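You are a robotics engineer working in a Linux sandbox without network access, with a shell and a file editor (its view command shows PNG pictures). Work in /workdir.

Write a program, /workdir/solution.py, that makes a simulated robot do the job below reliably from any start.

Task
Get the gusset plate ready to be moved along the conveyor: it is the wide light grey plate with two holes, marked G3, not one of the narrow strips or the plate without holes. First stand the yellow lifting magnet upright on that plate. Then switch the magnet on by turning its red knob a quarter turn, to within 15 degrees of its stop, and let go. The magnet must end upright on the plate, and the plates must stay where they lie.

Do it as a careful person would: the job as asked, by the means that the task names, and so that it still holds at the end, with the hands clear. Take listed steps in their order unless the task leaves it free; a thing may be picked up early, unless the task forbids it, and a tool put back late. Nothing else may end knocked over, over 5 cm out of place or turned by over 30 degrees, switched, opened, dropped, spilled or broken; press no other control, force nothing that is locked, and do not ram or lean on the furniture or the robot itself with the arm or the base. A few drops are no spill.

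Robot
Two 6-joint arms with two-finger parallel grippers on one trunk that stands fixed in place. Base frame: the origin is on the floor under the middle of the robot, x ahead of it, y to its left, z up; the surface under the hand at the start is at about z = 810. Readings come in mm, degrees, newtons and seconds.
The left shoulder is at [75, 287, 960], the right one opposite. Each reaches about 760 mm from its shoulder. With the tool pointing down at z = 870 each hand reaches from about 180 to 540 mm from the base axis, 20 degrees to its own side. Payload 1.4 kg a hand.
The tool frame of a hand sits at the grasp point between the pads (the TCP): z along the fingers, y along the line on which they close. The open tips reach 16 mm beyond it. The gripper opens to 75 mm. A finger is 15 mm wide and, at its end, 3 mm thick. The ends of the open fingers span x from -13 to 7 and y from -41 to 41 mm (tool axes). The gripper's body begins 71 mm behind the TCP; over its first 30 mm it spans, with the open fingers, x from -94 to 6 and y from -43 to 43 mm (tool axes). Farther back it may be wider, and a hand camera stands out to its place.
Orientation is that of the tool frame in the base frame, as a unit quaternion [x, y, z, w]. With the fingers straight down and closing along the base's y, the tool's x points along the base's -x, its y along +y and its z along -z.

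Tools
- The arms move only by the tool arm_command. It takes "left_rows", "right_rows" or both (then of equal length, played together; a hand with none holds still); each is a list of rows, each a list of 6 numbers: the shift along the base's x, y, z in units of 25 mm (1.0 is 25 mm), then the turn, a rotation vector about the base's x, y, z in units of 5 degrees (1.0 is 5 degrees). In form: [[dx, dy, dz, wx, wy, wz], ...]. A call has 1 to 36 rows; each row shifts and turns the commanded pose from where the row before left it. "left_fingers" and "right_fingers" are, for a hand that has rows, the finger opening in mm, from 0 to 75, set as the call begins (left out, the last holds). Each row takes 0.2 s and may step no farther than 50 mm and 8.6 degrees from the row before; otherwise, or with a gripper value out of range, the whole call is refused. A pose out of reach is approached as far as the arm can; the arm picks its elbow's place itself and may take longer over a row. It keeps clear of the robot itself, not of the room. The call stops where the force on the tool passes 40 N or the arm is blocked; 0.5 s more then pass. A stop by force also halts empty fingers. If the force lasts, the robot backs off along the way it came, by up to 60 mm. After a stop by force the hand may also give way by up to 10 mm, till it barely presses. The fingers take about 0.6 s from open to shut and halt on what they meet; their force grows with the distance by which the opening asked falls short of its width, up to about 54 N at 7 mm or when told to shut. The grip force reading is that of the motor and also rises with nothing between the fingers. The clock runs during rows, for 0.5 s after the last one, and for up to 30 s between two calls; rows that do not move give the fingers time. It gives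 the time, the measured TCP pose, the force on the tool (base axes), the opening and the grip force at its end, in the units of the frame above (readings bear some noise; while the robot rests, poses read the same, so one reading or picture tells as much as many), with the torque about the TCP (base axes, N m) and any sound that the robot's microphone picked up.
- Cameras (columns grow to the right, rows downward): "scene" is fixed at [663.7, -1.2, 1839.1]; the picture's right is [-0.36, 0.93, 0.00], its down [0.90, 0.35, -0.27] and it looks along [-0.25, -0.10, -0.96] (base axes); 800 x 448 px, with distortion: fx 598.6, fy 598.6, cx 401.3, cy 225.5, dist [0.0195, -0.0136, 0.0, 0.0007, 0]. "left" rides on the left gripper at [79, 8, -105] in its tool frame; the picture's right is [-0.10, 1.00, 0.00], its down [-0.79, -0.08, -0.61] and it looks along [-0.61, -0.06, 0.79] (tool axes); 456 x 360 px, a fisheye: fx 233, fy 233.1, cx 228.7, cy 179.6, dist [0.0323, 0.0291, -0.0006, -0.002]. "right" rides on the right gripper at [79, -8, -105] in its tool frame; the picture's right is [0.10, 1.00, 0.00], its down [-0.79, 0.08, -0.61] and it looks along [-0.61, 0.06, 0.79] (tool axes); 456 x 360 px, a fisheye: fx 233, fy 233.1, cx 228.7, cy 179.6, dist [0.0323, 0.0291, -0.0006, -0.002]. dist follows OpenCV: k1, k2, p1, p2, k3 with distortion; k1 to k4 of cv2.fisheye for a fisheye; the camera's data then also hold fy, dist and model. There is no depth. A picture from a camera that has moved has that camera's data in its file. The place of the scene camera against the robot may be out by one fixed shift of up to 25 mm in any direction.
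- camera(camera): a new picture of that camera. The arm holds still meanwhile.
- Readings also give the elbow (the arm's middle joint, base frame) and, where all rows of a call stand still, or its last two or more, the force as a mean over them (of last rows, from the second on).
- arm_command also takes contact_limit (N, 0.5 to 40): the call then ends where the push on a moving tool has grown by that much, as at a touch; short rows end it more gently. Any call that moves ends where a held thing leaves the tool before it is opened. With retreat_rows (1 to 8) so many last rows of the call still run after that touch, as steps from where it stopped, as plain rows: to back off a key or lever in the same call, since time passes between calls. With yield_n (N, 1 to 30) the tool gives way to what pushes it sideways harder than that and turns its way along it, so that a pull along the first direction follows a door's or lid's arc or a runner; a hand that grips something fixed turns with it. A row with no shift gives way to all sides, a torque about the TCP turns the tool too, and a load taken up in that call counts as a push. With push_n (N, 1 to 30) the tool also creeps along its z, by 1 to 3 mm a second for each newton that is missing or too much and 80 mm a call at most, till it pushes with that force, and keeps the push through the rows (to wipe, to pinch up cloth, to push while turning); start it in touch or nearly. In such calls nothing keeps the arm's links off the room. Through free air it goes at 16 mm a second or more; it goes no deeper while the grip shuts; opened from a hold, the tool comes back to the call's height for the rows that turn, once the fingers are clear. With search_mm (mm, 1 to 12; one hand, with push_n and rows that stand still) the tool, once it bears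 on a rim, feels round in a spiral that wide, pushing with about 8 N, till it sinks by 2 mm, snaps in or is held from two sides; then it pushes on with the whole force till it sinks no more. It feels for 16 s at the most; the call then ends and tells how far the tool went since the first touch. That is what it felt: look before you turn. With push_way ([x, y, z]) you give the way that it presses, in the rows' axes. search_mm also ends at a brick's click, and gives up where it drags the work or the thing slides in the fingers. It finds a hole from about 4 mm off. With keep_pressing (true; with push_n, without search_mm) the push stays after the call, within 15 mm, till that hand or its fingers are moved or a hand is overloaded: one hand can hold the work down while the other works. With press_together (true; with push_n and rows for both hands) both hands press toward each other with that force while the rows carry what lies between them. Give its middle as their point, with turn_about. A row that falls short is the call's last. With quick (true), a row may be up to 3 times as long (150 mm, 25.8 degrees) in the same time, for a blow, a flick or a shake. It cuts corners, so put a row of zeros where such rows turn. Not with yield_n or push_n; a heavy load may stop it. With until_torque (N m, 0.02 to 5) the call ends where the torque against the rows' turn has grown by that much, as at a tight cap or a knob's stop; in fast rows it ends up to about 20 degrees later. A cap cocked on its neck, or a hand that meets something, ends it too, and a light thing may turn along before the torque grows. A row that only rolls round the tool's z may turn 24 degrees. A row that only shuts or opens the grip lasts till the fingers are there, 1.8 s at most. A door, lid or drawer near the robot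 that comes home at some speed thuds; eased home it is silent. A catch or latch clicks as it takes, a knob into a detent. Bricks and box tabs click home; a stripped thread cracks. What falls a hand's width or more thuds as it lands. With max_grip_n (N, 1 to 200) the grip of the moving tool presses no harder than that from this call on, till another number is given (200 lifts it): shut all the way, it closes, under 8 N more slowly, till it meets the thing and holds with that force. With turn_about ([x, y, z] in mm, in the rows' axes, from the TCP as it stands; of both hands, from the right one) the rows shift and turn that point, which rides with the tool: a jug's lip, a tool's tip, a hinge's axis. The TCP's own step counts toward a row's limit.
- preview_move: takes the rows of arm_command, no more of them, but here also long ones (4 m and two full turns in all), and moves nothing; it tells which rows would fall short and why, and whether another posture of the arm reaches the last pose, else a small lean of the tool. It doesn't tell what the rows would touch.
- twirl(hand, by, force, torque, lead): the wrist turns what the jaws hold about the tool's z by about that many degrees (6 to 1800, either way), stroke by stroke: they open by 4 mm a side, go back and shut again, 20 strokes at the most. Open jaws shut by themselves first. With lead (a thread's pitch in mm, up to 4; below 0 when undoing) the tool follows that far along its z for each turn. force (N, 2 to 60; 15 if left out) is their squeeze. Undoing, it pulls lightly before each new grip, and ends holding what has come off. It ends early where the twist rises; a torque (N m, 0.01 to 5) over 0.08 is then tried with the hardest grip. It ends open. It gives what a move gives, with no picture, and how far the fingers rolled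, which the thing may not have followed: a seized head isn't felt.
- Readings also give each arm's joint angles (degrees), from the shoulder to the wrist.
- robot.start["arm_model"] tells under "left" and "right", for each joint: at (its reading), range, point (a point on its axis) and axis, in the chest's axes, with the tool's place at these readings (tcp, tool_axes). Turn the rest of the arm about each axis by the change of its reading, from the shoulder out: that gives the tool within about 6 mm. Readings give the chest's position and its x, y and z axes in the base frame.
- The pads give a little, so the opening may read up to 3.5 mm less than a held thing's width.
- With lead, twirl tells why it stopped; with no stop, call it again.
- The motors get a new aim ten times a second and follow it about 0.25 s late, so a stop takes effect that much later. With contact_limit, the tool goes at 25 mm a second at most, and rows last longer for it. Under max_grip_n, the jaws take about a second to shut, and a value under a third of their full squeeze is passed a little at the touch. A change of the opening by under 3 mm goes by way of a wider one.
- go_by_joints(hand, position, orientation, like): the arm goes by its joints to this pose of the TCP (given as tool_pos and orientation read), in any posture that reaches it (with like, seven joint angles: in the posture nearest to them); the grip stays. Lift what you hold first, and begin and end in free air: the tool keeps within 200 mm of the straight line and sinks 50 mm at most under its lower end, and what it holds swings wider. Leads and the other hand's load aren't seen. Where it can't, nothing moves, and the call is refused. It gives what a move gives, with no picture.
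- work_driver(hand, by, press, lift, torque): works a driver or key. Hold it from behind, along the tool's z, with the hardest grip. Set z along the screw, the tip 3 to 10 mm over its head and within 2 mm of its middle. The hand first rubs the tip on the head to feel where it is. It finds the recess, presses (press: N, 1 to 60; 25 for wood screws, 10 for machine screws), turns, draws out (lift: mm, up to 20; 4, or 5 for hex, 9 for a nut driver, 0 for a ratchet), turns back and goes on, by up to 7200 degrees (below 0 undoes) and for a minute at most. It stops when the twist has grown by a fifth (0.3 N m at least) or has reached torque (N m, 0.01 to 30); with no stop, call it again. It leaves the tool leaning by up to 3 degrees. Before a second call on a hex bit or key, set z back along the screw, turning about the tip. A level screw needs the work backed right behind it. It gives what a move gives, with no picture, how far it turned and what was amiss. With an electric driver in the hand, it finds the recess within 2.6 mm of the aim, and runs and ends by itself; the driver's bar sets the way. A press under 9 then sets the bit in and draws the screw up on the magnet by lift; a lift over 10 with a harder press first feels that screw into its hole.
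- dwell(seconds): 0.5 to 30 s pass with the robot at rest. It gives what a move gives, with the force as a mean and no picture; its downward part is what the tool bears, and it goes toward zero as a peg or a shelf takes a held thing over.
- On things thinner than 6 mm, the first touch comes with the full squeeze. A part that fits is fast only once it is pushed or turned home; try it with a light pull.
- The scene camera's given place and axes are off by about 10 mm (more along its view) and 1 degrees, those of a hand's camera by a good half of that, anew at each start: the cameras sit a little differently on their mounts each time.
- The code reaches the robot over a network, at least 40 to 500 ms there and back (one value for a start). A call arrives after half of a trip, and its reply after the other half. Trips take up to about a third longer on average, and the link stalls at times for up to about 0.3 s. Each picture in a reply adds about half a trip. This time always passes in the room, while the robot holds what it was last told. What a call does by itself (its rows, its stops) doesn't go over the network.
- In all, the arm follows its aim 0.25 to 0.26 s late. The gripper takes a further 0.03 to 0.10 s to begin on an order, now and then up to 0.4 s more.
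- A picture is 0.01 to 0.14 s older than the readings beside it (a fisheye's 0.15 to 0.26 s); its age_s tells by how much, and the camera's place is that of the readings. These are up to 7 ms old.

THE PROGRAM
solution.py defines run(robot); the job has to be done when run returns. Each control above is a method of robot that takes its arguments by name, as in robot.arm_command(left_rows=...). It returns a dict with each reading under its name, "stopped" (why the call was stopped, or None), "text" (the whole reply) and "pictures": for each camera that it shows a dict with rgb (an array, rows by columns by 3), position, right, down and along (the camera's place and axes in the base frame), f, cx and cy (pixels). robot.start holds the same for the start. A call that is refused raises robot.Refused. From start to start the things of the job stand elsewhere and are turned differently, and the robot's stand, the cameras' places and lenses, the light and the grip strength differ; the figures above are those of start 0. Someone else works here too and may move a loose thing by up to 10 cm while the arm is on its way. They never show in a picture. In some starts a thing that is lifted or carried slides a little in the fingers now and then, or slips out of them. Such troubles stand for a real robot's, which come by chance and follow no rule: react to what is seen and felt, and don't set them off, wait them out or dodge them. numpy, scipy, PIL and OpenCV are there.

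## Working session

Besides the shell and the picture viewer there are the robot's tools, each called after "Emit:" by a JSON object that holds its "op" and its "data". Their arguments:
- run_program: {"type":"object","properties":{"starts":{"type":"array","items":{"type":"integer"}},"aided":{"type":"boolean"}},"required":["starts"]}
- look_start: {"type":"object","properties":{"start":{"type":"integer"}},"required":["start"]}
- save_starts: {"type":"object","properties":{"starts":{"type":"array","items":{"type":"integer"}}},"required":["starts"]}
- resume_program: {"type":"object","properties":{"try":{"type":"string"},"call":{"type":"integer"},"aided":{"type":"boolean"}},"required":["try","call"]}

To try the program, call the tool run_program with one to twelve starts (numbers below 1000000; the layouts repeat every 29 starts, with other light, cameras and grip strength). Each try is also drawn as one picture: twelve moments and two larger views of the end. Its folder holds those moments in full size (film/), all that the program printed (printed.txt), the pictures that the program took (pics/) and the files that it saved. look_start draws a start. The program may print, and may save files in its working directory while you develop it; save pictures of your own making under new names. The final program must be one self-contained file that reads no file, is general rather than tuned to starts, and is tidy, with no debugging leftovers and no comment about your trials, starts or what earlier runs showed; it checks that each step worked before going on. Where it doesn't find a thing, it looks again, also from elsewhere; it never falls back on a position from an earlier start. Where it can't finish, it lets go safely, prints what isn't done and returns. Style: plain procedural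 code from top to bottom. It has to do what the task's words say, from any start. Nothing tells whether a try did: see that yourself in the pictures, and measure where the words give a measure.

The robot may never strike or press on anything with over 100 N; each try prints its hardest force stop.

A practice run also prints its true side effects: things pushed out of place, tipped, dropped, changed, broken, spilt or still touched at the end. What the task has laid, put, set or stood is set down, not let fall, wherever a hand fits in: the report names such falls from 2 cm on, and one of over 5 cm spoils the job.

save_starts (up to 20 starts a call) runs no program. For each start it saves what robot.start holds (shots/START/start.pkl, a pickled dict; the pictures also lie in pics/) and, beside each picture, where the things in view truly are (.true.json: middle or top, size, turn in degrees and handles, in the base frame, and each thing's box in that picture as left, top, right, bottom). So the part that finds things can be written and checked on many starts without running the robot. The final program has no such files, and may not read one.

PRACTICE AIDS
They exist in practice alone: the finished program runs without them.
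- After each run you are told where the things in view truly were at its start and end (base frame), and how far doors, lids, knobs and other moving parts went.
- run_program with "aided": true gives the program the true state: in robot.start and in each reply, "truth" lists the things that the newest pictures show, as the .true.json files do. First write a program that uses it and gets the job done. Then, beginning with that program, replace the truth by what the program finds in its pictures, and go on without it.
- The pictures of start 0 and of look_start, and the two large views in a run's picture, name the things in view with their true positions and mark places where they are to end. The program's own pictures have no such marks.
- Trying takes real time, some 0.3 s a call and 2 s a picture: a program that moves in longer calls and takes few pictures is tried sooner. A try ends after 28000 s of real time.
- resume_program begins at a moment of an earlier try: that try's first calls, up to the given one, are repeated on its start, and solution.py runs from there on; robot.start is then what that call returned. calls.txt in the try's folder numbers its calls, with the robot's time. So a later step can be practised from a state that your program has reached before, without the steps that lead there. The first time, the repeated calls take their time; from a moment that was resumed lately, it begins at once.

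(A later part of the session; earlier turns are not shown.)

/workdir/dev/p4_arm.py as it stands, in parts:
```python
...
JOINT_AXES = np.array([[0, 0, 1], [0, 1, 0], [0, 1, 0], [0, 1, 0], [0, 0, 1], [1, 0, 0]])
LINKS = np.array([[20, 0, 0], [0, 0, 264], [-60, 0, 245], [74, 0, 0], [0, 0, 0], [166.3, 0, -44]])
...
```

```bash
cd /workdir/dev && ls && cat p1_geo.py p4_arm.py
```

```text
c.png
crop.py
cur.py
d.png
e1.py
e2.py
fit0.py
k1.py
lib.py
m0.png
m1.png
m2.png
m3.png
mk.sh
mos.py
mv.py
o.txt
p1_geo.py
p2_vis.py
p3_scene.py
p4_arm.py
p5_job.py
pl.py
summ.py
t2.py
t3.py
t4.py
t5.py
t_plan.py
t_scene.py
tips.py
tips2.py
x_base.py
x_dbg.py
"""Stand the lifting magnet on the gusset plate G3 and switch it on.

Lengths are in mm and angles in degrees. A pose is a pair (position, 3 x 3 axes).
The magnet's own frame has its origin in the middle of its foot, x toward the knob and z up.
"""
import itertools

import cv2
import numpy as np
from scipy.ndimage import map_coordinates
from scipy.optimize import minimize
from scipy.spatial.transform import Rotation

UP = np.array([0.0, 0.0, 1.0])
TABLE_Z = 820.0
PLATE_THICKNESS = 6.0
OPEN = 75.0
HANDLE = np.array([0.0, 0.0, 115.0])
KNOB_HEIGHT = 33.0
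KNOB_AXIS = np.array([-1.0, 0.0, 0.0])


# Geometry

def spin(vector):
    """The rotation matrix of a rotation vector."""
    return cv2.Rodrigues(np.radians(np.asarray(vector, float)))[0]


def spin_between(before, after):
    return Rotation.from_matrix(after @ before.T).as_rotvec(degrees=True)


def heading(angle):
    return spin(UP * angle)[:, 0]


def azimuth(vector):
    return np.degrees(np.arctan2(vector[1], vector[0]))


def wrap(angle):
    return (angle + 180.0) % 360.0 - 180.0


def length(vector):
    return float(np.linalg.norm(vector))


def unit(vector):
    return vector / length(vector)


def chain(outer, inner):
    """A pose given in the frame `outer`, put into the frame that `outer` is given in."""
    return outer[0] + outer[1] @ inner[0], outer[1] @ inner[1]


def undo(pose):
    return -pose[0] @ pose[1], pose[1].T


def raised(pose, height):
    return pose[0] + UP * height, pose[1]


def backed(pose, distance):
    return pose[0] - pose[1][:, 2] * distance, pose[1]


def upright(position, yaw):
    return np.asarray(position, float), spin(UP * yaw)


def yaw_of(pose):
    return azimuth(pose[1][:, 0])


def tilt_of(pose):
    return np.degrees(np.arccos(np.clip(pose[1][2, 2], -1, 1)))


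def pointing(toward, dip):
    """Tool axes with level jaws and the fingers `dip` degrees below the heading `toward`."""
    return spin(UP * toward) @ spin([0, 90 + dip, 0])


def block(low, high, bevel):
    """The corners of a box with bevelled edges."""
    middle, half = np.add(high, low) / 2, np.subtract(high, low) / 2
    signs = np.array(list(itertools.product((-1, 1), repeat=3)))
    return np.vstack([middle + signs * (half - bevel * (1 - keep)) for keep in np.eye(3)])


RING = [(np.cos(a), np.sin(a)) for a in np.arange(16) * np.pi / 8]
BODY = block([-46, -30.4, 5.2], [46, 30.4, 61], 3.8)
HUB = np.array([[x, 18.1 * c, KNOB_HEIGHT + 18.1 * s] for x in (46, 57) for c, s in RING])
WING = block([57, -22.2, -5.7], [74.7, 22.2, 5.7], 2.7)
BOW = [np.array([[x + 8 * c, 8 * s, z] for z in (61, 108) for c, s in RING]) for x in (-36, 36)]
BOW.append(np.array([[x * (1 - 0.15 * s), 7.5 * c, HANDLE[2] + 7.5 * s] for x in (-37, 37) for c, s in RING]))
FINGER_EDGE = np.array([[6, 47.8, -22], [6, 41.7, 2], [5.5, 40.1, 16],
                        [5.5, 38.2, 16], [-5.7, 37.6, 16.4], [-23, 37.6, -5.4]])
FINGER_ROOT = np.array([[6, 37.6, -71], [6, 68, -71], [-80, 37.6, -71], [-80, 68, -71]])
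MIRROR = np.array([1, -1, 1])
FOOT = np.array([[-46, -30, 0], [46, -30, 0], [46, 30, 0], [-46, 30, 0]])
PLATE_CORNERS = np.array([[190.5, -122], [65, 123.5], [-190.5, 109.5], [-97, -122.5]])
PLATE_SIDES = [(a, b, unit(np.array([a[1] - b[1], b[0] - a[0]])))
               for a, b in zip(PLATE_CORNERS, np.roll(PLATE_CORNERS, -1, 0))]
PLATE_HOLES = np.array([[-82.5, 61], [22.7, 57]])
HOLE_RADIUS = 14.0


# The arms. Their six angles: swing, shoulder, elbow, and the wrist's pitch, yaw and roll.

HANDS = ("left", "right")
ARM_BASE = {"left": np.array([60.0, 300.0, 960.0]), "right": np.array([60.0, -300.0, 960.0])}
JOINT_AXES = np.array([[0, 0, 1], [0, 1, 0], [0, 1, 0], [0, 1, 0], [0, 0, 1], [1, 0, 0]])
LINKS = np.array([[20, 0, 0], [0, 0, 264], [-60, 0, 245], [74, 0, 0], [0, 0, 0], [166.3, 0, -44]])
LOWEST = np.array([-120, -60, 30, -87, -85, -117])
HIGHEST = np.array([120, 112, 168, 87, 85, 117])
STIFFNESS = np.array([80, 80, 80, 40, 15, 15])  # N m a radian
FRICTION = np.array([0.3, 0.4, 0.4, 0.4, 0.2, 0.2])  # degrees by which a moving joint trails
PARKED = {"left": np.array([20, -18, 125, 58, 0, 0]), "right": np.array([-20, -18, 125, 58, 0, 0])}
SAFE_Z = TABLE_Z + 185


def arm_pose(hand, angles):
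    """The tool's pose, and the lever (mm) that a weight in the fingers has on each joint."""
    position, axes, joints = ARM_BASE[hand], np.eye(3), []
    for axis, link, angle in zip(JOINT_AXES, LINKS, angles):
        joints.append((position, axes @ axis))
        axes = axes @ spin(axis * angle)
        position = position + axes @ link
    levers = np.array([np.cross(axis, position - point)[2] for point, axis in joints])
    return (position, axes @ spin([0, 90, 0])), levers


def arm_angles(hand, pose):
    """The angles for a tool pose, or for arrays of poses. Out of reach, the elbow is straight."""
    position, axes = pose
    wrist = position + axes @ [LINKS[5, 2], 0, -LINKS[5, 0]] - ARM_BASE[hand]
    swing = np.arctan2(wrist[..., 1], wrist[..., 0])
    cos, sin = np.cos(swing)[..., None], np.sin(swing)[..., None]
    outward = cos * axes[..., 0, :] + sin * axes[..., 1, :]
    sideways = cos * axes[..., 1, :] - sin * axes[..., 0, :]
    pitch = np.arctan2(-axes[..., 2, 2], outward[..., 2])
    yaw = np.arcsin(np.clip(sideways[..., 2], -1, 1))
    top = np.sin(pitch)[..., None] * outward + np.cos(pitch)[..., None] * axes[..., 2, :]
    roll = np.arctan2(top[..., 1], -top[..., 0])
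    out = np.hypot(wrist[..., 0], wrist[..., 1]) - LINKS[0, 0] - LINKS[3, 0] * np.cos(pitch)
    up = wrist[..., 2] + LINKS[3, 0] * np.sin(pitch)
    upper, fore = length(LINKS[1]), length(LINKS[2])
    bend = np.arccos(np.clip((out ** 2 + up ** 2 - upper ** 2 - fore ** 2) / (2 * upper * fore), -1, 1))
    shoulder = np.arctan2(out, up) - np.arctan2(fore * np.sin(bend), upper + fore * np.cos(bend))
    elbow = bend - np.arctan2(LINKS[2, 0], LINKS[2, 2])
    return np.degrees(np.stack([swing, shoulder, elbow, pitch + np.pi / 2 - shoulder - elbow, yaw, roll], -1))


def strain(hand, pose, spare=0.0):
    """0 for an easy pose, more near the joints' ends, and endless within `spare` degrees of them."""
    angles = arm_angles(hand, pose)
    room = np.minimum(angles - LOWEST, HIGHEST - angles)
    return np.where(room < spare, np.inf, 3 * np.maximum(0, 1 - room / 30) ** 2).sum(-1)


def tool_pose(rig, hand):
    reading = rig["reading"]
    return np.array(reading[hand + "_tool_pos"]), Rotation.from_quat(reading[hand + "_orientation"]).as_matrix()


def opening(rig, hand):
    return rig["reading"][hand + "_grip_width"]


def set_fingers(rig, hand, width, force=200):
    rig["reading"] = rig["robot"].arm_command(
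        max_grip_n=force, **{hand + "_rows": [[0] * 6], hand + "_fingers": float(width)})
    if opening(rig, hand) < width - 4:
        rig["reading"] = rig["robot"].dwell(seconds=1.0)


def follow(rig, hand, path, load=None):
    """Go through a list of joint angles, aiming beyond them by what the load and friction take away.

    `load` is the weight (N) that the hand is to bear at the end. Tells whether it ran without a stop.
    """
    arm = rig[hand]
    path = [arm_angles(hand, tool_pose(rig, hand))] + [np.clip(angles, LOWEST, HIGHEST) for angles in path]
    loads = np.linspace(arm["load"], arm["load"] if load is None else load, len(path))
    lead, aims = arm["lead"], []
    for before, angles, weight in zip(path[:1] + path, path, loads):
        lead = np.clip(lead + 2 * (angles - before), -FRICTION, FRICTION)
        sag = np.degrees(weight * arm_pose(hand, angles)[1] / 1000 / STIFFNESS)
        aims.append(arm_pose(hand, angles + lead + sag)[0])
    rows = []
    for before, after in zip(aims, aims[1:]):
        row = np.concatenate([(after[0] - before[0]) / 25, spin_between(before[1], after[1]) / 5])
        parts = int(max(length(row[:3]), length(row[3:])) / 1.65) + 1
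        rows += [(row / parts).tolist()] * parts
    for first in range(0, len(rows), 36):
        rig["reading"] = rig["robot"].arm_command(**{hand + "_rows": rows[first:first + 36]})
        if rig["reading"]["stopped"]:
            break
    arm["load"] = loads[-1]
    arm["lead"] = np.clip(lead + path[-1] - arm_angles(hand, tool_pose(rig, hand)), -FRICTION, FRICTION)
    DBG('follow', hand, len(rows), 'err', tool_pose(rig, hand)[0] - arm_pose(hand, path[-1])[0][0], arm_angles(hand, tool_pose(rig, hand)) - path[-1], 'load', arm['load'], 'F', rig['reading'][hand + '_force'], 'w', opening(rig, hand))
    return not rig["reading"]["stopped"]


def eased(count):
    """Shares of the way, one a row, for a move that starts and ends gently."""
    return (1 - np.cos(np.linspace(0, np.pi, int(count) + 3)[1:])) / 2


def glide(rig, hand, goal, pace=15.0):
    """Move the tool in a straight line, by about `pace` mm a row."""
    position, axes = tool_pose(rig, hand)
    shift, turn = goal[0] - position, spin_between(axes, goal[1])
    shares = eased(max(length(shift), 3 * length(turn)) / pace)
    return follow(rig, hand, [arm_angles(hand, (position + s * shift, spin(s * turn) @ axes)) for s in shares])


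def settle(rig, hand, goal, within):
    """Glide to a pose, and correct until the reading is close to it."""
    for _ in range(4):
        if not glide(rig, hand, goal):
            return False
        if length(tool_pose(rig, hand)[0] - goal[0]) < within:
            break
    return True


def travel(rig, hand, goal):
    """Take the empty hand to a pose, above the height of the magnet."""
    start = tool_pose(rig, hand)
    if start[0][2] < SAFE_Z - 20 and not glide(rig, hand, raised(start, SAFE_Z - start[0][2]), 22):
        return False
    above = raised(goal, max(0.0, SAFE_Z - goal[0][2]))
    first, last = arm_angles(hand, tool_pose(rig, hand)), arm_angles(hand, above)
    path = []
    for share in eased(max(length(above[0] - start[0]) / 28, np.abs(last - first).max() / 5)):
        pose = arm_pose(hand, first + share * (last - first))[0]
        path.append(arm_angles(hand, raised(pose, max(0.0, SAFE_Z - pose[0][2]))))
    return follow(rig, hand, path) and (goal[0][2] > SAFE_Z - 5 or glide(rig, hand, goal))


def park(rig, hand):
    home = arm_pose(hand, PARKED[hand])[0]
    return length(tool_pose(rig, hand)[0] - home[0]) < 30 or travel(rig, hand, home)


# Looking

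def take_picture(rig, camera):
    """A new picture, with the camera's place corrected and the magnet's colours marked."""
    picture = dict(rig["robot"].camera(camera=camera)["pictures"][camera], fingers=[])
    if camera == "scene":
        picture["position"] = picture["position"] + rig["scene_shift"]
    else:
        position, axes = tool_pose(rig, camera)
        picture["position"] = picture["position"] + axes @ rig[camera]["mount"]
        finger = np.vstack([FINGER_EDGE, FINGER_ROOT]) - [0, (OPEN - opening(rig, camera)) / 2, 0]
        picture["fingers"] = [position + finger @ axes.T, position + (finger * MIRROR) @ axes.T]
    picture["paints"] = paints(picture)
    return picture


def calibrate(rig, hand, first):
    """Settle where a hand's camera sits, from two pictures with different things behind the fingers."""
    second = find_mount(take_picture(rig, hand), tool_pose(rig, hand))
    DBG('mount', hand, first, second)
    if length(first[0] - second[0]) < 3:
        rig[hand]["mount"] = (first[0] + second[0]) / 2
    else:
        rig[hand]["mount"] = max(first, second, key=lambda found: found[1])[0]


def look_at_magnet(rig, hand, pose, knob, roughly=False):
    """The magnet's pose and knob angle as a hand sees them, or None if it isn't about where expected."""
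    picture = take_picture(rig, hand)
    fits = []
    if not roughly:
        fits.append(fit_magnet(picture, pose, knob, [10, 10, 10, 2, 2, 3, 20]))
    if roughly or fits[0][2] > 0.04:
        guess = shift_onto_magnet(picture, pose, knob)
        fits += [fit_magnet(picture, guess, angle, [30, 30, 30, 4, 4, 20, 30]) for angle in (5, 45, 85)]
    pose, knob, misfit = min(fits, key=lambda fit: fit[2])
    DBG_LOOK(rig, hand, pose, knob, misfit)
    return (pose, knob) if misfit < 0.1 else None


def survey(rig):
    """With the hands out of the way, find the magnet, the plate and bare places on the table."""
    for hand in HANDS:
        park(rig, hand)
    picture = take_picture(rig, "scene")
    magnet, sighted = find_magnet(picture), rig.pop("sighted", None)
    if magnet is not None and sighted is not None:
        shift = (sighted - magnet[0][0]) * [1, 1, 0]
        if length(rig["scene_shift"] + shift) < 70:
            rig["scene_shift"] = rig["scene_shift"] + shift
            picture["position"] = picture["position"] + shift
            magnet = (magnet[0][0] + shift, magnet[0][1]), magnet[1]
    plate = find_plate(picture, 0.5)
    for hand, position, toward in (("right", [400, -270, 1090], 10), ("left", [340, 180, 1060], -15),
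                                   ("right", [350, -150, 1060], 25), ("left", [430, 60, 1090], -35)):
        if magnet is not None and plate is not None:
            break
        if travel(rig, hand, (np.array(position, float), pointing(toward, 72))):
            close_up, overview = take_picture(rig, hand), take_picture(rig, "scene")
            magnet = magnet or find_magnet(overview) or find_magnet(close_up)
            plate = plate or find_plate(overview, 0.5) or find_plate(close_up, 0.45)
        park(rig, hand)
    if magnet is None or plate is None:
        return magnet and magnet[0], plate, []
    return magnet[0], plate, find_bare_spots(picture, magnet[0], plate)
```

```bash
cd /workdir/dev && cat p5_job.py x_dbg.py mk.sh t_plan.py
```

```text
# Planning. A grasp is a tool pose in the magnet's frame.

WEIGHT = 11.0
CARRY_HEIGHT = 28.0
LEANS = list(itertools.product((180, 0), (25, 32, 40, 48, 56, 65, 75, 85), (-40, -26, -13, 0, 13, 26, 40)))
GRASPS = [chain((HANDLE, spin([side, 0, 0])), (np.array([1, 0, -6]), pointing(toward, dip)))
          for toward, dip, side in LEANS]
GRASP_COSTS = np.array([((dip - 60) / 24) ** 2 + 3 * (dip < 30) + (side / 20) ** 2 + 0.3 * (toward == 0)
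                        for toward, dip, side in LEANS])
MOVE_COST = 3.5


def lookout(grasp):
    """Where the hand stands to look at the magnet before and after a grasp of its handle."""
    position = grasp[0] + grasp[1] @ [50, 0, -85]
    return np.array([position[0], position[1], SAFE_Z - TABLE_Z]), grasp[1]


def knob_grasp(roll, flat=False):
    """The slanted hand at the knob, rolled about its axis; with `flat` the pads keep clear of the hub."""
    return chain((UP * KNOB_HEIGHT, spin(KNOB_AXIS * roll)), (np.array([77 if flat else 70, 0, 2]), pointing(180, 45)))


def strains(hand, spots, yaws, grasps, spare):
    """The strain of each grasp, with the magnet standing on each spot at each yaw."""
    turns = np.array([spin(UP * yaw) for yaw in yaws])
    positions = np.einsum("yij,gj->ygi", turns, [g[0] for g in grasps]) + np.array(spots)[:, None, None]
    return strain(hand, (positions, np.einsum("yij,gjk->ygik", turns, [g[1] for g in grasps])), spare)


def handle_costs(hand, spots, yaws):
    stages = (GRASPS, [raised(g, CARRY_HEIGHT) for g in GRASPS], [lookout(g) for g in GRASPS])
    return np.max([strains(hand, spots, yaws, grasps, 6) for grasps in stages], 0) + GRASP_COSTS / 2


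def knob_costs(hand, spots, yaws, spare):
    grasps = [knob_grasp(-35), knob_grasp(35), backed(knob_grasp(0), 130)]
    return strains(hand, spots, yaws, grasps, spare).max(-1)


def goal_costs(plate, spots, yaws, spare):
    """How badly each spot and yaw suits: the whole foot on the plate, near its middle, the knob in reach."""
    feet = np.array(spots)[:, None, None] + np.array([FOOT @ spin(UP * yaw).T for yaw in yaws])
    rim = depth_in_plate(plate, feet).min(-1)
    off_middle = np.linalg.norm((np.array(spots) - plate[0])[:, :2], axis=1)[:, None]
    reach = np.min([knob_costs(hand, spots, yaws, spare) for hand in HANDS], 0)
    return np.where(rim > 4 + 2 * spare, off_middle / 8 + np.maximum(0, 30 - rim) / 8 + reach, np.inf)


def carry_path(hand, grasp, start, spot, yaw):
    """Tool poses that carry the raised magnet to above a spot, turning it whichever way the arm can."""
    short = wrap(yaw - yaw_of(start))
    for turn in (short, short - np.copysign(360, short)):
        count = int(max(length(spot - start[0]) / 16, abs(turn) / 5)) + 2
        path = [chain(upright(start[0] + s * (spot - start[0]) + UP * CARRY_HEIGHT, yaw_of(start) + s * turn), grasp)
                for s in np.linspace(0, 1, count)]
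        if all(np.isfinite(strain(hand, pose)) for pose in path):
            return path
    return None


def plate_spots(plate):
    grid = np.mgrid[-100:101:20, -100:101:20, 0:1].reshape(3, -1).T + plate[0]
    return list(grid[depth_in_plate(plate, grid) > 42])


def plan_move(magnet, plate, bare_spots):
    """The next move of the magnet: (hand, grasp, spot, yaw), or None.

    Where no single grasp gets it onto the plate with its knob toward a hand, the move turns it on the table.
    """
    spots = plate_spots(plate) + bare_spots + [magnet[0]]
    yaws = np.arange(0, 360, 15)
    handling = {hand: handle_costs(hand, spots, yaws) for hand in HANDS}
    detour = np.linalg.norm(np.array(spots) - magnet[0], axis=1)[:, None] / 150
    detour[-1] += 1.0
    rest = goal_costs(plate, spots, yaws, 6)
    for _ in range(2):
        onward = [(cost + (cost + rest[..., None]).min((0, 1))).min(-1) for cost in handling.values()]
        rest = np.minimum(rest, MOVE_COST + detour + np.min(onward, 0))
    totals = np.array([handle_costs(hand, [magnet[0]], [yaw_of(magnet)]) + handling[hand] + rest[..., None]
                       for hand in HANDS])
    for index in np.argsort(totals, axis=None)[:500]:
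        h, s, y, g = np.unravel_index(index, totals.shape)
        if np.isfinite(totals[h, s, y, g]) and carry_path(HANDS[h], GRASPS[g], magnet, spots[s], yaws[y]):
            DBG('plan', HANDS[h], LEANS[g], magnet[0], '%.0f ->' % yaw_of(magnet), spots[s], yaws[y], 'plate', plate[0], 'cost %.1f rest %.1f' % (totals[h, s, y, g], rest[s, y]))
            return HANDS[h], GRASPS[g], spots[s], yaws[y]
    return None


def well_placed(magnet, plate, slack):
    """Whether the magnet is on the plate with its knob in reach, within `slack` of as central as can be."""
    if not np.isfinite(goal_costs(plate, [magnet[0]], [yaw_of(magnet)], 0)).all():
        return False
    spots = plate_spots(plate)
    best = spots[goal_costs(plate, spots, np.arange(0, 360, 15), 6).min(1).argmin()]
    return length((magnet[0] - plate[0])[:2]) < length(best - plate[0]) + slack


# Moving the magnet

def holds_handle(rig, hand):
    return 9 < opening(rig, hand) < 24


def confirm_magnet(rig, hand, expected, knob):
    """Look from close by; gives the magnet's pose and knob angle if it stands where the survey had it."""
    seen = look_at_magnet(rig, hand, expected, knob, roughly=True)
    if seen is None:
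        return None
    rig["sighted"] = seen[0][0]
    moved = length((seen[0][0] - expected[0])[:2]) > 28 or abs(wrap(yaw_of(seen[0]) - yaw_of(expected))) > 15
    return None if moved else seen


def handle_pose(magnet, grasp):
    """The tool's pose for a grasp. The handle is round, so the magnet's seen tilt is left out of the axes."""
    return chain(magnet, grasp)[0], spin(UP * yaw_of(magnet)) @ grasp[1]


def close_in(rig, hand, seen, aim, within):
    """Bring the tool to the pose `aim(magnet)`, looking again after each move; None if the magnet got away."""
    for _ in range(4):
        before = seen[0]
        if not settle(rig, hand, aim(before), 0.7 * within):
            return None
        seen = look_at_magnet(rig, hand, *seen)
        if seen is None or length(seen[0][0] - before[0]) > 25:
            return None
        miss = length(tool_pose(rig, hand)[0] - aim(seen[0])[0])
        if miss < within:
            break
    return seen if miss < 2.5 * within else None


def change_load(rig, hand, load):
    """Take up the magnet's weight or hand it over, without moving the tool."""
    return follow(rig, hand, [arm_angles(hand, tool_pose(rig, hand))] * 7, load)


def carry(rig, hand, path):
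    """Follow a carrying path in short legs, checking the hold after each."""
    for leg in np.array_split(np.arange(1, len(path)), (len(path) + 8) // 10):
        if not follow(rig, hand, [arm_angles(hand, path[i]) for i in leg]) or not holds_handle(rig, hand):
            return False
    return True


def set_down(rig, hand):
    """Lower the held magnet until it stands, then open the fingers."""
    arm = rig[hand]
    if arm["load"] and holds_handle(rig, hand):
        tool = tool_pose(rig, hand)
        glide(rig, hand, raised(tool, min(0.0, arm["rest_z"] - tool[0][2])), 5)
        change_load(rig, hand, 0.0)
        for _ in range(6):
            tool = tool_pose(rig, hand)
            if not glide(rig, hand, raised(tool, -8), 5) or tool[0][2] - tool_pose(rig, hand)[0][2] < 3:
                break
    arm["load"] = 0.0
    set_fingers(rig, hand, OPEN)


def withdraw(rig, hand):
    """Draw the open fingers back from the magnet."""
    glide(rig, hand, raised(backed(tool_pose(rig, hand), 65), 10))


def lift_and_carry(rig, hand, grasp, seen, spot, yaw, plate):
    """Grip the handle and bring the magnet to above a spot, following the plate if that is moved meanwhile."""
    set_fingers(rig, hand, 0)
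    if not holds_handle(rig, hand):
        return False
    tool = tool_pose(rig, hand)
    start = upright(tool[0] - spin(UP * yaw_of(seen[0])) @ grasp[0], yaw_of(seen[0]))
    was_on_plate, goes_on_plate = (int(depth_in_plate(plate, place) > 0) for place in (start[0], spot))
    step = (goes_on_plate - was_on_plate) * PLATE_THICKNESS
    spot = np.array([spot[0], spot[1], start[0][2] + step])
    rig[hand]["rest_z"] = tool[0][2] + step
    path = carry_path(hand, grasp, start, spot, yaw)
    if path is None:
        return False
    held = chain(undo(tool), seen[0])
    if not (change_load(rig, hand, WEIGHT) and settle(rig, hand, path[0], 8) and holds_handle(rig, hand)):
        return False
    look_at_magnet(rig, hand, chain(tool_pose(rig, hand), held), seen[1])
    if not carry(rig, hand, path):
        return False
    now = find_plate(take_picture(rig, "scene"), 0.45, near=plate) if goes_on_plate else None
    if now is not None and length(now[0] - plate[0]) > 15:
        onward = carry_path(hand, grasp, upright(spot, yaw), spot + now[0] - plate[0], yaw)
        if onward is not None:
            path = onward
            if not carry(rig, hand, path):
                return False
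    look_at_magnet(rig, hand, chain(tool_pose(rig, hand), held), seen[1])
    return True


def move_magnet(rig, magnet, plate, hand, grasp, spot, yaw):
    """Carry out one planned move. What came of it is left to the next survey."""
    if not travel(rig, hand, chain(magnet, lookout(grasp))):
        return
    seen = confirm_magnet(rig, hand, magnet, 0.0)
    if seen is None:
        return
    spot = spot + (seen[0][0] - magnet[0]) * [1, 1, 0]
    if carry_path(hand, grasp, seen[0], spot, yaw) is None:
        return
    del rig["sighted"]
    seen = close_in(rig, hand, seen, lambda pose: backed(handle_pose(pose, grasp), 40), 10)
    seen = seen and close_in(rig, hand, seen, lambda pose: handle_pose(pose, grasp), 3.5)
    if seen is not None:
        lift_and_carry(rig, hand, grasp, seen, spot, yaw, plate)
        set_down(rig, hand)
    withdraw(rig, hand)


# Switching it on

def turn_knob(rig, magnet):
    """Turn the knob to its stop in short strokes; gives its angle as seen after letting go, or None.

    The jaws take the wing by its ends while it lies rather level, and by its faces once it is steep,
    so the hand never rolls far enough to meet the plate.
    """
    hand = min(HANDS, key=lambda hand: knob_costs(hand, [magnet[0]], [yaw_of(magnet)], 0).item())
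    if not travel(rig, hand, chain(magnet, backed(knob_grasp(0), 130))):
        return None
    seen = confirm_magnet(rig, hand, magnet, 0.0)
    if seen is None or tilt_of(seen[0]) > 15:
        return None
    del rig["sighted"]
    set_fingers(rig, hand, 58)
    for stroke in range(8):
        if seen is None or seen[1] > 85:
            break
        flat = seen[1] > 50
        roll = seen[1] - (90 if flat else 28)
        grasp = knob_grasp(roll, flat)
        if stroke == 0 or flat:
            seen = close_in(rig, hand, seen, lambda pose: chain(pose, (grasp[0] + [28, 0, 16], grasp[1])), 8)
        seen = seen and close_in(rig, hand, seen, lambda pose: chain(pose, grasp), 3)
        if seen is None:
            break
        set_fingers(rig, hand, 0, force=20)
        angle = min(93 - seen[1], 40 if flat else 30) if opening(rig, hand) > 6 else 0.0
        position, axes = tool_pose(rig, hand)
        glide(rig, hand, (position, spin(seen[0][1] @ KNOB_AXIS * angle) @ axes))
        set_fingers(rig, hand, 58)
        seen = look_at_magnet(rig, hand, seen[0], min(seen[1] + angle, 90))
    withdraw(rig, hand)
    set_fingers(rig, hand, OPEN)
    seen = seen and look_at_magnet(rig, hand, *seen)
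    return seen and seen[1]


def do_job(rig):
    """Survey, do the next step and survey again, until all is done; gives what isn't done, or None."""
    mounts = {hand: find_mount(rig["reading"]["pictures"][hand], tool_pose(rig, hand)) for hand in HANDS}
    for hand in HANDS:
        park(rig, hand)
        calibrate(rig, hand, mounts[hand])
    switched_on, misses = False, 0
    for turn in range(16):
        magnet, plate, bare_spots = survey(rig)
        if magnet is None or plate is None:
            misses += 1
            if misses == 3:
                return "the upright magnet was not found" if magnet is None else "plate G3 was not found"
            continue
        on_plate = depth_in_plate(plate, magnet[0] + FOOT @ magnet[1].T).min() > 0
        magnet = upright([*magnet[0][:2], TABLE_Z + on_plate * PLATE_THICKNESS], yaw_of(magnet))
        DBG('survey', magnet[0], '%.0f' % yaw_of(magnet), plate[0], 'shift', rig['scene_shift'], 'on', on_plate)
        if switched_on:
            return None if on_plate else "the magnet is switched on but no longer stands wholly on the plate"
        if well_placed(magnet, plate, 35 if turn < 8 else np.inf):
            switched_on = (turn_knob(rig, magnet) or 0.0) > 81
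            continue
        move = plan_move(magnet, plate, bare_spots)
        if move is None:
            return "the magnet is not on the plate and not switched on: no way to move it is in reach"
        move_magnet(rig, magnet, plate, *move)
    return "the magnet is not switched on" if on_plate else "the magnet is not on the plate and not switched on"


def run(robot):
    rig = dict(robot=robot, reading=robot.start, scene_shift=np.zeros(3))
    for hand in HANDS:
        rig[hand] = dict(mount=np.zeros(3), lead=np.zeros(6), load=0.0, rest_z=0.0)
    undone = do_job(rig)
    print("Done: the magnet stands on plate G3 and is switched on." if undone is None else f"Not done: {undone}.")


import pickle
np.set_printoptions(precision=1,suppress=True,linewidth=250)
LOG=[];LAST={};OUT=[]
def DBG(*a): OUT.append(' '.join(['%5.1f'%LAST.get('clock',0)]+[' '.join(str(x).split()) for x in a]))
def _tr(n): return next((t for t in LAST.get('truth',[]) if t['name']==n),None)
def DBG_LOOK(rig,h,M,k,e):
    m=_tr('lifting magnet');kk=_tr('magnet knob');T=chain(undo(M),tool_pose(rig,h))
    LOG.append(('fit',dict(hand=h,pose=M,knob=k,e=e,mount=rig[h]['mount']),None))
    DBG('  look',M[0]+M[1][:,2]*63,'yaw %.0f'%yaw_of(M),'tilt %.0f knob %.0f fit %.3f'%(tilt_of(M),k,e),'tcp in M',T[0],*(['| true',m['centre'],wrap(m['yaw']-90),m['tilt'],kk and kk['now']] if m else []))
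_run=run
def run(robot):
    class P:
        start=robot.start;Refused=robot.Refused
        def __getattr__(s,n):
            def f(**kw):
                r=getattr(robot,n)(**kw);LOG.append((n,kw,r));LAST.update(r)
                if n!='camera':
                    x=[l for l in r['text'].split('\n') if not l.startswith(('left_','right_','clock','chest')) and 'allow' not in l]
                    if x or r['stopped']: DBG('!!',r['stopped'],x)
                    for h in HANDS:
                        if h+'_fingers' in kw: DBG('fingers',h,kw[h+'_fingers'],r[h+'_grip_width'],r[h+'_grasp_force'],r[h+'_tool_pos'])
                return r
            return f
    LOG.append(('start',{},robot.start))
    try: _run(P())
    finally:
        pickle.dump(LOG,open('log.pkl','wb'));open('dbg.txt','w').write('\n'.join(OUT)+'\n')
cd /workdir/dev
cat p1_geo.py p2_vis.py p3_scene.py p4_arm.py p5_job.py x_dbg.py > cur.py
if [ "$1" = final ]; then cat p1_geo.py p2_vis.py p3_scene.py p4_arm.py p5_job.py | grep -v '^ *DBG' > ../solution.py; else cp cur.py ../solution.py; fi
from pl import *
import cur,time
d=load(1)[0]
for h in HANDS:
    P=tool_pose(dict(reading=d),h);q=arm_angles(h,P);print(q,d[h+'_joint angles'],arm_pose(h,q)[0][0]-P[0],arm_pose(h,PARKED[h])[0][0])
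q=np.array([20,30,80,30,-40,70.]);print(arm_angles('left',arm_pose('left',q)[0]))
for s in range(29):
    d,T=load(s);pic=dict(d['pictures']['scene'],fingers=[]);pic['paints']=paints(pic);m=find_magnet(pic)[0]
    sh=(T['lifting magnet']['centre']-m[0])*[1,1,0];pic['position']=pic['position']+sh;m=(m[0]+sh,m[1]);p=find_plate(pic,.5);b=find_bare_spots(pic,m,p)
    OUT.clear();t=time.time()
    for i in range(4):
        if well_placed(m,p,35):break
        mv=plan_move(m,p,b)
        if mv is None: print('NONE');break
        m=upright(mv[2],mv[3])
    print(s,'%.1fs'%(time.time()-t),*[o[10:].split(' plate')[0]+o[o.index(' cost'):] for o in OUT],[round(knob_costs(h,[m[0]],[yaw_of(m)],0).item(),1) for h in HANDS],round(length(m[0]-p[0])),sep=' |')
```

```bash
cd /workdir/dev && cat p2_vis.py p3_scene.py
```

```text
# Pictures

def project(picture, points):
    """The pixels (column, row) at which a camera sees points of the base frame."""
    rays = np.asarray(points, float) - picture["position"]
    x, y, z = rays @ picture["right"], rays @ picture["down"], rays @ picture["along"]
    k = picture["dist"]
    if picture["model"] == "fisheye":
        radius = np.hypot(x, y) + 1e-9
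        t = np.arctan2(radius, z)
        scale = t * (1 + k[0] * t ** 2 + k[1] * t ** 4 + k[2] * t ** 6 + k[3] * t ** 8) / radius
        u, v = x * scale, y * scale
    else:
        x, y = x / z, y / z
        r2 = np.minimum(x * x + y * y, 2.0)
        scale = 1 + k[0] * r2 + k[1] * r2 ** 2 + k[4] * r2 ** 3
        u = x * scale + 2 * k[2] * x * y + k[3] * (r2 + 2 * x * x)
        v = y * scale + k[2] * (r2 + 2 * y * y) + 2 * k[3] * x * y
    return np.stack([picture["cx"] + picture["f"] * u, picture["cy"] + picture["fy"] * v], -1)


def resample(picture, image, points):
    """An image's values at a grid of points, and which of the points are in view."""
    pixels = project(picture, points).astype(np.float32)
    in_view = cv2.remap(np.ones(image.shape[:2], np.float32), pixels, None, cv2.INTER_LINEAR) > 0.99
    return cv2.remap(image, pixels, None, cv2.INTER_LINEAR), in_view


def find_mount(picture, tool):
    """How far a hand camera sits off its given place (tool axes), from its open fingers' outline."""
    grey = cv2.GaussianBlur(np.log(picture["rgb"][..., 0] + np.float32(10)), (0, 0), 0.9)
    slope = np.array(np.gradient(grey))
    slope /= np.hypot(*slope) + 0.08
    pieces = list(zip(FINGER_EDGE, FINGER_EDGE[1:], (16, 10, 4, 8, 18)))
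    points = np.vstack([np.linspace(a, b, n) for a, b, n in pieces])
    tangents = np.vstack([np.tile(unit(b - a), (n, 1)) for a, b, n in pieces])
    points = tool[0] + np.vstack([points, points * MIRROR]) @ tool[1].T
    tangents = np.vstack([-tangents, tangents * MIRROR]) @ tool[1].T
    tangents = project(picture, points + tangents) - project(picture, points)
    tangents /= np.linalg.norm(tangents, axis=1, keepdims=True)

    def match(shifts):
        pixels = project(picture, points - np.atleast_2d(shifts)[:, None])
        down, right = (map_coordinates(s, [pixels[..., 1], pixels[..., 0]], order=1) for s in slope)
        return (right * tangents[:, 1] - down * tangents[:, 0]).mean(1)

    axes = np.array([picture["right"], picture["down"], picture["along"]])
    shifts = np.mgrid[-15:15.1:1.25, -15:15.1:1.25, -24:24.1:3].reshape(3, -1).T @ axes
    first = shifts[match(shifts).argmax()]
    best = minimize(lambda shift: -match(shift)[0], first, method="Nelder-Mead",
                    options=dict(initial_simplex=np.vstack([first, first + axes]), xatol=0.05, fatol=1e-3))
    return best.x @ tool[1], -best.fun


def level_grid(height, pitch):
    """Points that span the work area at one height; columns run along x and rows along y."""
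    x, y = np.meshgrid(np.arange(180, 1020, pitch), np.arange(-700, 700, pitch))
    return np.dstack([x, y, np.full(x.shape, height)]).astype(float)


def paints(picture):
    """For each pixel, the share of it that is yellow and the share that is red."""
    rgb = np.float32(picture["rgb"])
    grid = level_grid(TABLE_Z, 10)
    table, in_view = resample(picture, rgb, grid)
    table = table[in_view & (grid[..., 0] > 430) & (table.min(2) > 0.5 * table.max(2))]
    if len(table) > 100:
        cast = np.median(table / table[:, :1], axis=0)
        rgb = rgb / cast
    mixed = rgb @ np.linalg.inv(np.float32([[1, 0.80, 0.25], [1, 0.25, 0.30], [1, 1, 1]]))
    shares = []
    for paint, other in ((mixed[..., 0], mixed[..., 1]), (mixed[..., 1], mixed[..., 0])):
        full = cv2.dilate(cv2.GaussianBlur(paint, (0, 0), 0.7), np.ones((5, 5)))
        pure = np.uint8((paint > 0.42 * rgb[..., 0]) & (paint > 28) & (paint > other))
        pure = cv2.dilate(cv2.medianBlur(pure, 3), np.ones((3, 3)))
        shares.append(np.clip(2 * paint / np.maximum(full, 25) - 0.5, 0, 1) * pure)
    return np.dstack(shares)


def make_window(picture, middle, half, pitch):
    """An undistorted square cut-out of a picture round a point, with `pitch` mm to the pixel."""
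    eye = picture["position"]
    along = unit(middle - eye)
    right = unit(np.cross(picture["down"], along))
    axes = np.column_stack([right, np.cross(along, right), along])
    ticks = np.arange(-half, half, pitch)
    grid = np.dstack(np.meshgrid(ticks, ticks)).astype(np.float32)
    seen, usable = resample(picture, picture["paints"], middle + grid @ axes[:, :2].T)
    window = dict(eye=eye, axes=axes, depth=length(middle - eye), pitch=pitch, seen=seen,
                  grid=np.vstack([grid.reshape(-1, 2).T, np.ones(usable.size, np.float32)]))
    for finger in picture["fingers"]:
        usable &= cover(window, finger, grow=2.5) == 0
    window["usable"] = usable
    return window


def cover(window, corners, grow=0.0):
    """The share of each pixel of a window that a convex solid covers."""
    local = (corners - window["eye"]) @ window["axes"]
    hull = cv2.convexHull(np.float32(local[:, :2] / np.maximum(local[:, 2:], 5) * window["depth"]))[:, 0]
    edges = np.roll(hull, -1, 0) - hull
    normals = np.column_stack([edges[:, 1], -edges[:, 0]]) / (np.linalg.norm(edges, axis=1)[:, None] + 1e-9)
    outside = (np.column_stack([normals, -(normals * hull).sum(1)]) @ window["grid"]).max(0) - grow
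    return np.clip(0.5 - outside / (1.3 * window["pitch"]), 0, 1).reshape(window["seen"].shape[:2])


def draw_magnet(window, pose, knob):
    """The yellow and the red that a window would show of the magnet."""
    wing = WING @ spin(KNOB_AXIS * knob).T + UP * KNOB_HEIGHT
    yellow, hub, wing, *bow = (cover(window, pose[0] + part @ pose[1].T) for part in [BODY, HUB, wing] + BOW)
    red, bow = np.maximum(hub, wing), np.max(bow, 0)
    eye = (window["eye"] - pose[0]) @ pose[1]
    if eye[0] > BODY[:, 0].max():
        yellow = yellow * (1 - red)
    else:
        red = red * (1 - yellow) * (1 - bow)
    if eye[2] > BODY[:, 2].max():
        yellow = yellow * (1 - bow)
    return np.dstack([yellow, red])


def fit_magnet(picture, pose, knob, doubt, blurs=(8, 8, 8, 8, 4, 4, 4, 2, 2, 2, 1, 1, 1, 1)):
    """Match the magnet's model to a picture; gives its pose, the knob's angle and the misfit (0 to 1).

    `doubt` tells how far the guess may be off: three shifts, three turns and the knob.
    """
    pivot = pose[0] + pose[1][:, 2] * KNOB_HEIGHT
    window = make_window(picture, pivot, 100, 1.25)
    stiffness = np.diag(2.0 / np.square(doubt))

    def varied(change):
        axes = spin(change[3:6]) @ pose[1]
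        return (pivot + change[:3] - axes[:, 2] * KNOB_HEIGHT, axes), knob + change[6]

    def mismatch(change, blur):
        drawn = draw_magnet(window, *varied(change))
        return cv2.GaussianBlur((drawn - window["seen"]) * weight, (0, 0), blur).ravel()

    change = np.zeros(7)
    for blur in blurs:
        drawn = draw_magnet(window, *varied(change))
        near = cv2.dilate(drawn.max(2), np.ones((6 * blur + 5,) * 2)) > 0
        weight = (near & window["usable"])[..., None]
        rest = mismatch(change, blur)
        slopes = np.array([(mismatch(change + 0.4 * step, blur) - rest) / 0.4 for step in np.eye(7)])
        step = np.linalg.solve(slopes @ slopes.T + stiffness, slopes @ rest + stiffness @ change)
        change -= step * min(1.0, 20 / (np.abs(step).max() + 1e-9))
    area = (drawn * weight).sum()
    misfit = np.square(mismatch(change, 1)).sum() / area if area > 400 else 1.0
    return *varied(change), float(min(misfit, 1.0))


def shift_onto_magnet(picture, pose, knob):
    """Shift a guess across the view to where the magnet's colours match best."""
    window = make_window(picture, pose[0] + UP * KNOB_HEIGHT, 170, 2.5)
    reach = 30
    pattern = np.float32(draw_magnet(window, pose, knob)[reach:-reach, reach:-reach])
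    seen = np.float32((window["seen"] - 0.25) * window["usable"][..., None])
    best = cv2.minMaxLoc(cv2.matchTemplate(seen, pattern, cv2.TM_CCORR))[3]
    return pose[0] + window["axes"][:, :2] @ (np.subtract(best, reach) * window["pitch"]), pose[1]


def find_magnet(picture):
    """Search a whole picture for the upright magnet; gives its pose and knob angle, or None."""
    grid = level_grid(TABLE_Z + 45, 2.5)
    seen = resample(picture, picture["paints"], grid)[0]
    blobs = cv2.morphologyEx(np.uint8(seen.max(2) > 0.5), cv2.MORPH_CLOSE, np.ones((11, 11)))
    count, labels = cv2.connectedComponents(blobs)
    doubt = [30, 30, 20, 4, 4, 40, 30] if picture["fingers"] else [30, 30, 0.05, 0.05, 0.05, 40, 30]
    fits = []
    for label in range(1, count):
        yellow, red = (grid[(labels == label) & (seen[..., paint] > 0.5)] for paint in (0, 1))
        if not (250 < len(yellow) < 3500 and 8 < len(red) < 1000):
            continue
        guess = upright(yellow.mean(0) - UP * 45, azimuth(red.mean(0) - yellow.mean(0)))
        fits += [fit_magnet(picture, guess, knob, doubt) for knob in (10, 80)]
    fits = [fit for fit in fits if fit[2] < 0.12]
    return min(fits, key=lambda fit: fit[2])[:2] if fits else None


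def plate_edge():
    """Points on the plate's rim and holes, and at each the way into the metal."""
    points, inward = [], []
    for a, b, normal in PLATE_SIDES:
        points += list(np.linspace(a, b, 50))
        inward += [normal] * 50
    for hole in PLATE_HOLES:
        points += list(hole + HOLE_RADIUS * np.array(RING))
        inward += RING
    return np.array(points), np.array(inward)


def find_plate(picture, needed, near=None):
    """The pose of the top of the plate whose rim and two holes match G3's, or None.

    `needed` is the share of the outline that has to show; `near` keeps the search round an earlier pose.
    """
    pitch = 2.0
    grid = level_grid(TABLE_Z + PLATE_THICKNESS, pitch)
    grey, in_view = resample(picture, np.log(picture["rgb"].min(2) + np.float32(10)), grid)
    in_view = cv2.erode(np.uint8(in_view), np.ones((13, 13)))
    points, inward = plate_edge()

    def edges(blur):
        slope = np.dstack(np.gradient(cv2.GaussianBlur(grey, (0, 0), blur))[::-1])
        strength = np.sqrt(np.square(slope).sum(2) + (0.05 / blur) ** 2)
        return np.float32(slope * (in_view / strength)[..., None])

    def match(state):
        turned = spin(UP * state[2])[:2, :2].T
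        cells = (state[:2] + points @ turned * (1 + state[3] / 100) - grid[0, 0, :2]) / pitch
        slope = np.column_stack([map_coordinates(fine[..., i], cells.T[::-1], order=1) for i in (0, 1)])
        return (slope * (inward @ turned)).sum(1).mean() - (state[3] / 30) ** 2

    coarse, fine = np.pad(edges(2.5)[::2, ::2], ((58, 58), (58, 58), (0, 0))), edges(1.2)
    centres = grid[::2, ::2, :2]
    allowed = None if near is None else np.uint8(np.linalg.norm(centres - near[0][:2], axis=2) < 150)
    guesses = []
    for yaw in np.arange(0, 360, 3) if near is None else yaw_of(near) + np.arange(-45, 46, 3):
        turned = spin(UP * yaw)[:2, :2].T
        pattern = np.zeros((117, 117, 2), np.float32)
        cells = np.rint(points @ turned / (2 * pitch)).astype(int) + 58
        np.add.at(pattern, (cells[:, 1], cells[:, 0]), inward @ turned)
        _, score, _, (column, row) = cv2.minMaxLoc(cv2.matchTemplate(coarse, pattern, cv2.TM_CCORR), allowed)
        guesses.append((score, *centres[row, column], yaw, 0.0))
    fits = []
    for guess in np.array(sorted(guesses)[-6:])[:, 1:]:
        simplex = np.vstack([guess, guess + np.diag([3, 3, 1, 1])])
        fits.append(minimize(lambda state: -match(state), guess, method="Nelder-Mead",
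                             options=dict(initial_simplex=simplex, xatol=0.2, fatol=2e-3)))
    best = min(fits, key=lambda fit: fit.fun)
    DBG('plate score %.2f'%-best.fun,best.x)
    return upright([*best.x[:2], grid[0, 0, 2]], best.x[2]) if -best.fun > needed else None


def depth_in_plate(plate, points):
    """How far inside the plate's rim points lie; below 0 they are outside."""
    local = ((points - plate[0]) @ plate[1])[..., :2]
    return np.min([(local - a) @ inward for a, _, inward in PLATE_SIDES], axis=0)


def find_bare_spots(picture, magnet, plate):
    """Places near the magnet where it could stand on the bare table."""
    pitch = 5.0
    grid = level_grid(TABLE_Z, pitch)
    blue, in_view = resample(picture, cv2.medianBlur(picture["rgb"], 11)[..., 2], grid)
    shape = np.zeros(picture["rgb"].shape[:2], np.uint8)
    corners = magnet[0] + block([-70, -55, 0], [90, 55, 130], 0) @ magnet[1].T
    cv2.fillConvexPoly(shape, cv2.convexHull(np.int32(project(picture, corners))), 1)
    hidden = resample(picture, shape, grid)[0] > 0
    distance = np.linalg.norm(grid - magnet[0], axis=2)
    shade = blue / max(np.median(blue[in_view & (distance < 170)]), 1.0)
    bare = in_view & (((shade > 0.6) & (shade < 1.3)) | (hidden & (shade < 1.3)) | (distance < 60))
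    room = cv2.distanceTransform(np.uint8(bare), cv2.DIST_L2, 5) * pitch
    spots = grid[::6, ::6][((room > 80) & (distance < 170))[::6, ::6]]
    return [spot for spot in spots if depth_in_plate(plate, spot) < -80]
```

```bash
cd /workdir/dev && python - <<'E'
s=open('p4_arm.py').read()
s=s.replace("zip(JOINT_AXES, LINKS, angles):","zip(JOINT_AXES, LINKS, angles - np.array([0, 0, 0, 90, 0, 0])):")
open('p4_arm.py','w').write(s)
E
sh mk.sh; timeout 100 python t_plan.py | head -12
```

```text
[-9.   4.6 89.4 86.9 -0.4 -8.9] [9.0, 4.6, 0.0, 89.3, 86.9, 89.7, 8.9] [-0.  0.  0.] [257.3 371.8 953.3]
[-0.3 26.7 93.3 59.7  0.2 -0.3] [-0.3, 26.7, 0.0, 93.3, 59.7, 89.8, -0.2] [-0.  0. -0.] [ 257.3 -371.8  953.3]
[ 20.  30.  80.  30. -40.  70.]
0 |1.2s | left (180, 56, 0) [420. 21. 820.] 112 -> [420. 20. 820.] 180 cost 3.7 rest 3.6 | right (180, 56, 0) [420. 20. 820.] 180 -> [ 560.6 -347.8 826. ] 165 cost 0.1 rest 0.0 |[inf, 0.0] |0
1 |0.5s | left (180, 32, -13) [505. 146. 820.] 155 -> [ 577.6 -136.3 826. ] 135 cost 2.9 rest 0.0 |[0.0, inf] |0
2 |1.1s | left (0, 40, -13) [529. 36. 820.] 30 -> [510. 20. 820.] 285 cost 7.1 rest 5.4 | right (180, 56, 26) [510. 20. 820.] -75 -> [ 622.1 -284.3 826. ] 195 cost 1.7 rest 0.0 |[inf, 0.0] |0
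3 |0.9s | left (180, 56, -26) [549. 111. 820.] 88 -> [510. 50. 820.] 165 cost 6.5 rest 4.7 | right (180, 48, -13) [510. 50. 820.] 165 -> [ 599.2 -193.9 826. ] 210 cost 0.7 rest 0.0 |[inf, 0.0] |0
4 |0.5s | right (180, 56, -26) [419. 94. 820.] 158 -> [ 515. -255.3 826. ] 180 cost 1.7 rest 0.0 |[inf, 0.0] |0
5 |0.4s | left (180, 32, 0) [533. 120. 820.] 114 -> [ 566.4 -142.7 826. ] 135 cost 2.4 rest 0.0 |[0.0, inf] |0
6 |1.1s | left (180, 65, -13) [425. 121. 820.] 76 -> [450. 80. 820.] 165 cost 6.1 rest 4.5 | right (180, 56, -13) [450. 80. 820.] 165 -> [ 584.9 -198.4 826. ] 180 cost 0.7 rest 0.0 |[inf, 0.0] |0
7 |0.7s | left (180, 56, 0) [360. 42. 820.] 131 -> [390. 50. 820.] 180 cost 4.0 rest 4.0 | right (180, 48, 0) [390. 50. 820.] 180 -> [ 527.7 -274.7 826. ] 180 cost 0.3 rest 0.0 |[inf, 0.0] |0
8 |1.0s | left (180, 56, 0) [432. 124. 820.] 137 -> [450. 110. 820.] 195 cost 4.1 rest 4.0 | right (180, 48, 0) [450. 110. 820.] -165 -> [ 620.4 -154.5 826. ] 195 cost 0.4 rest 0.0 |[inf, 0.0] |0
```

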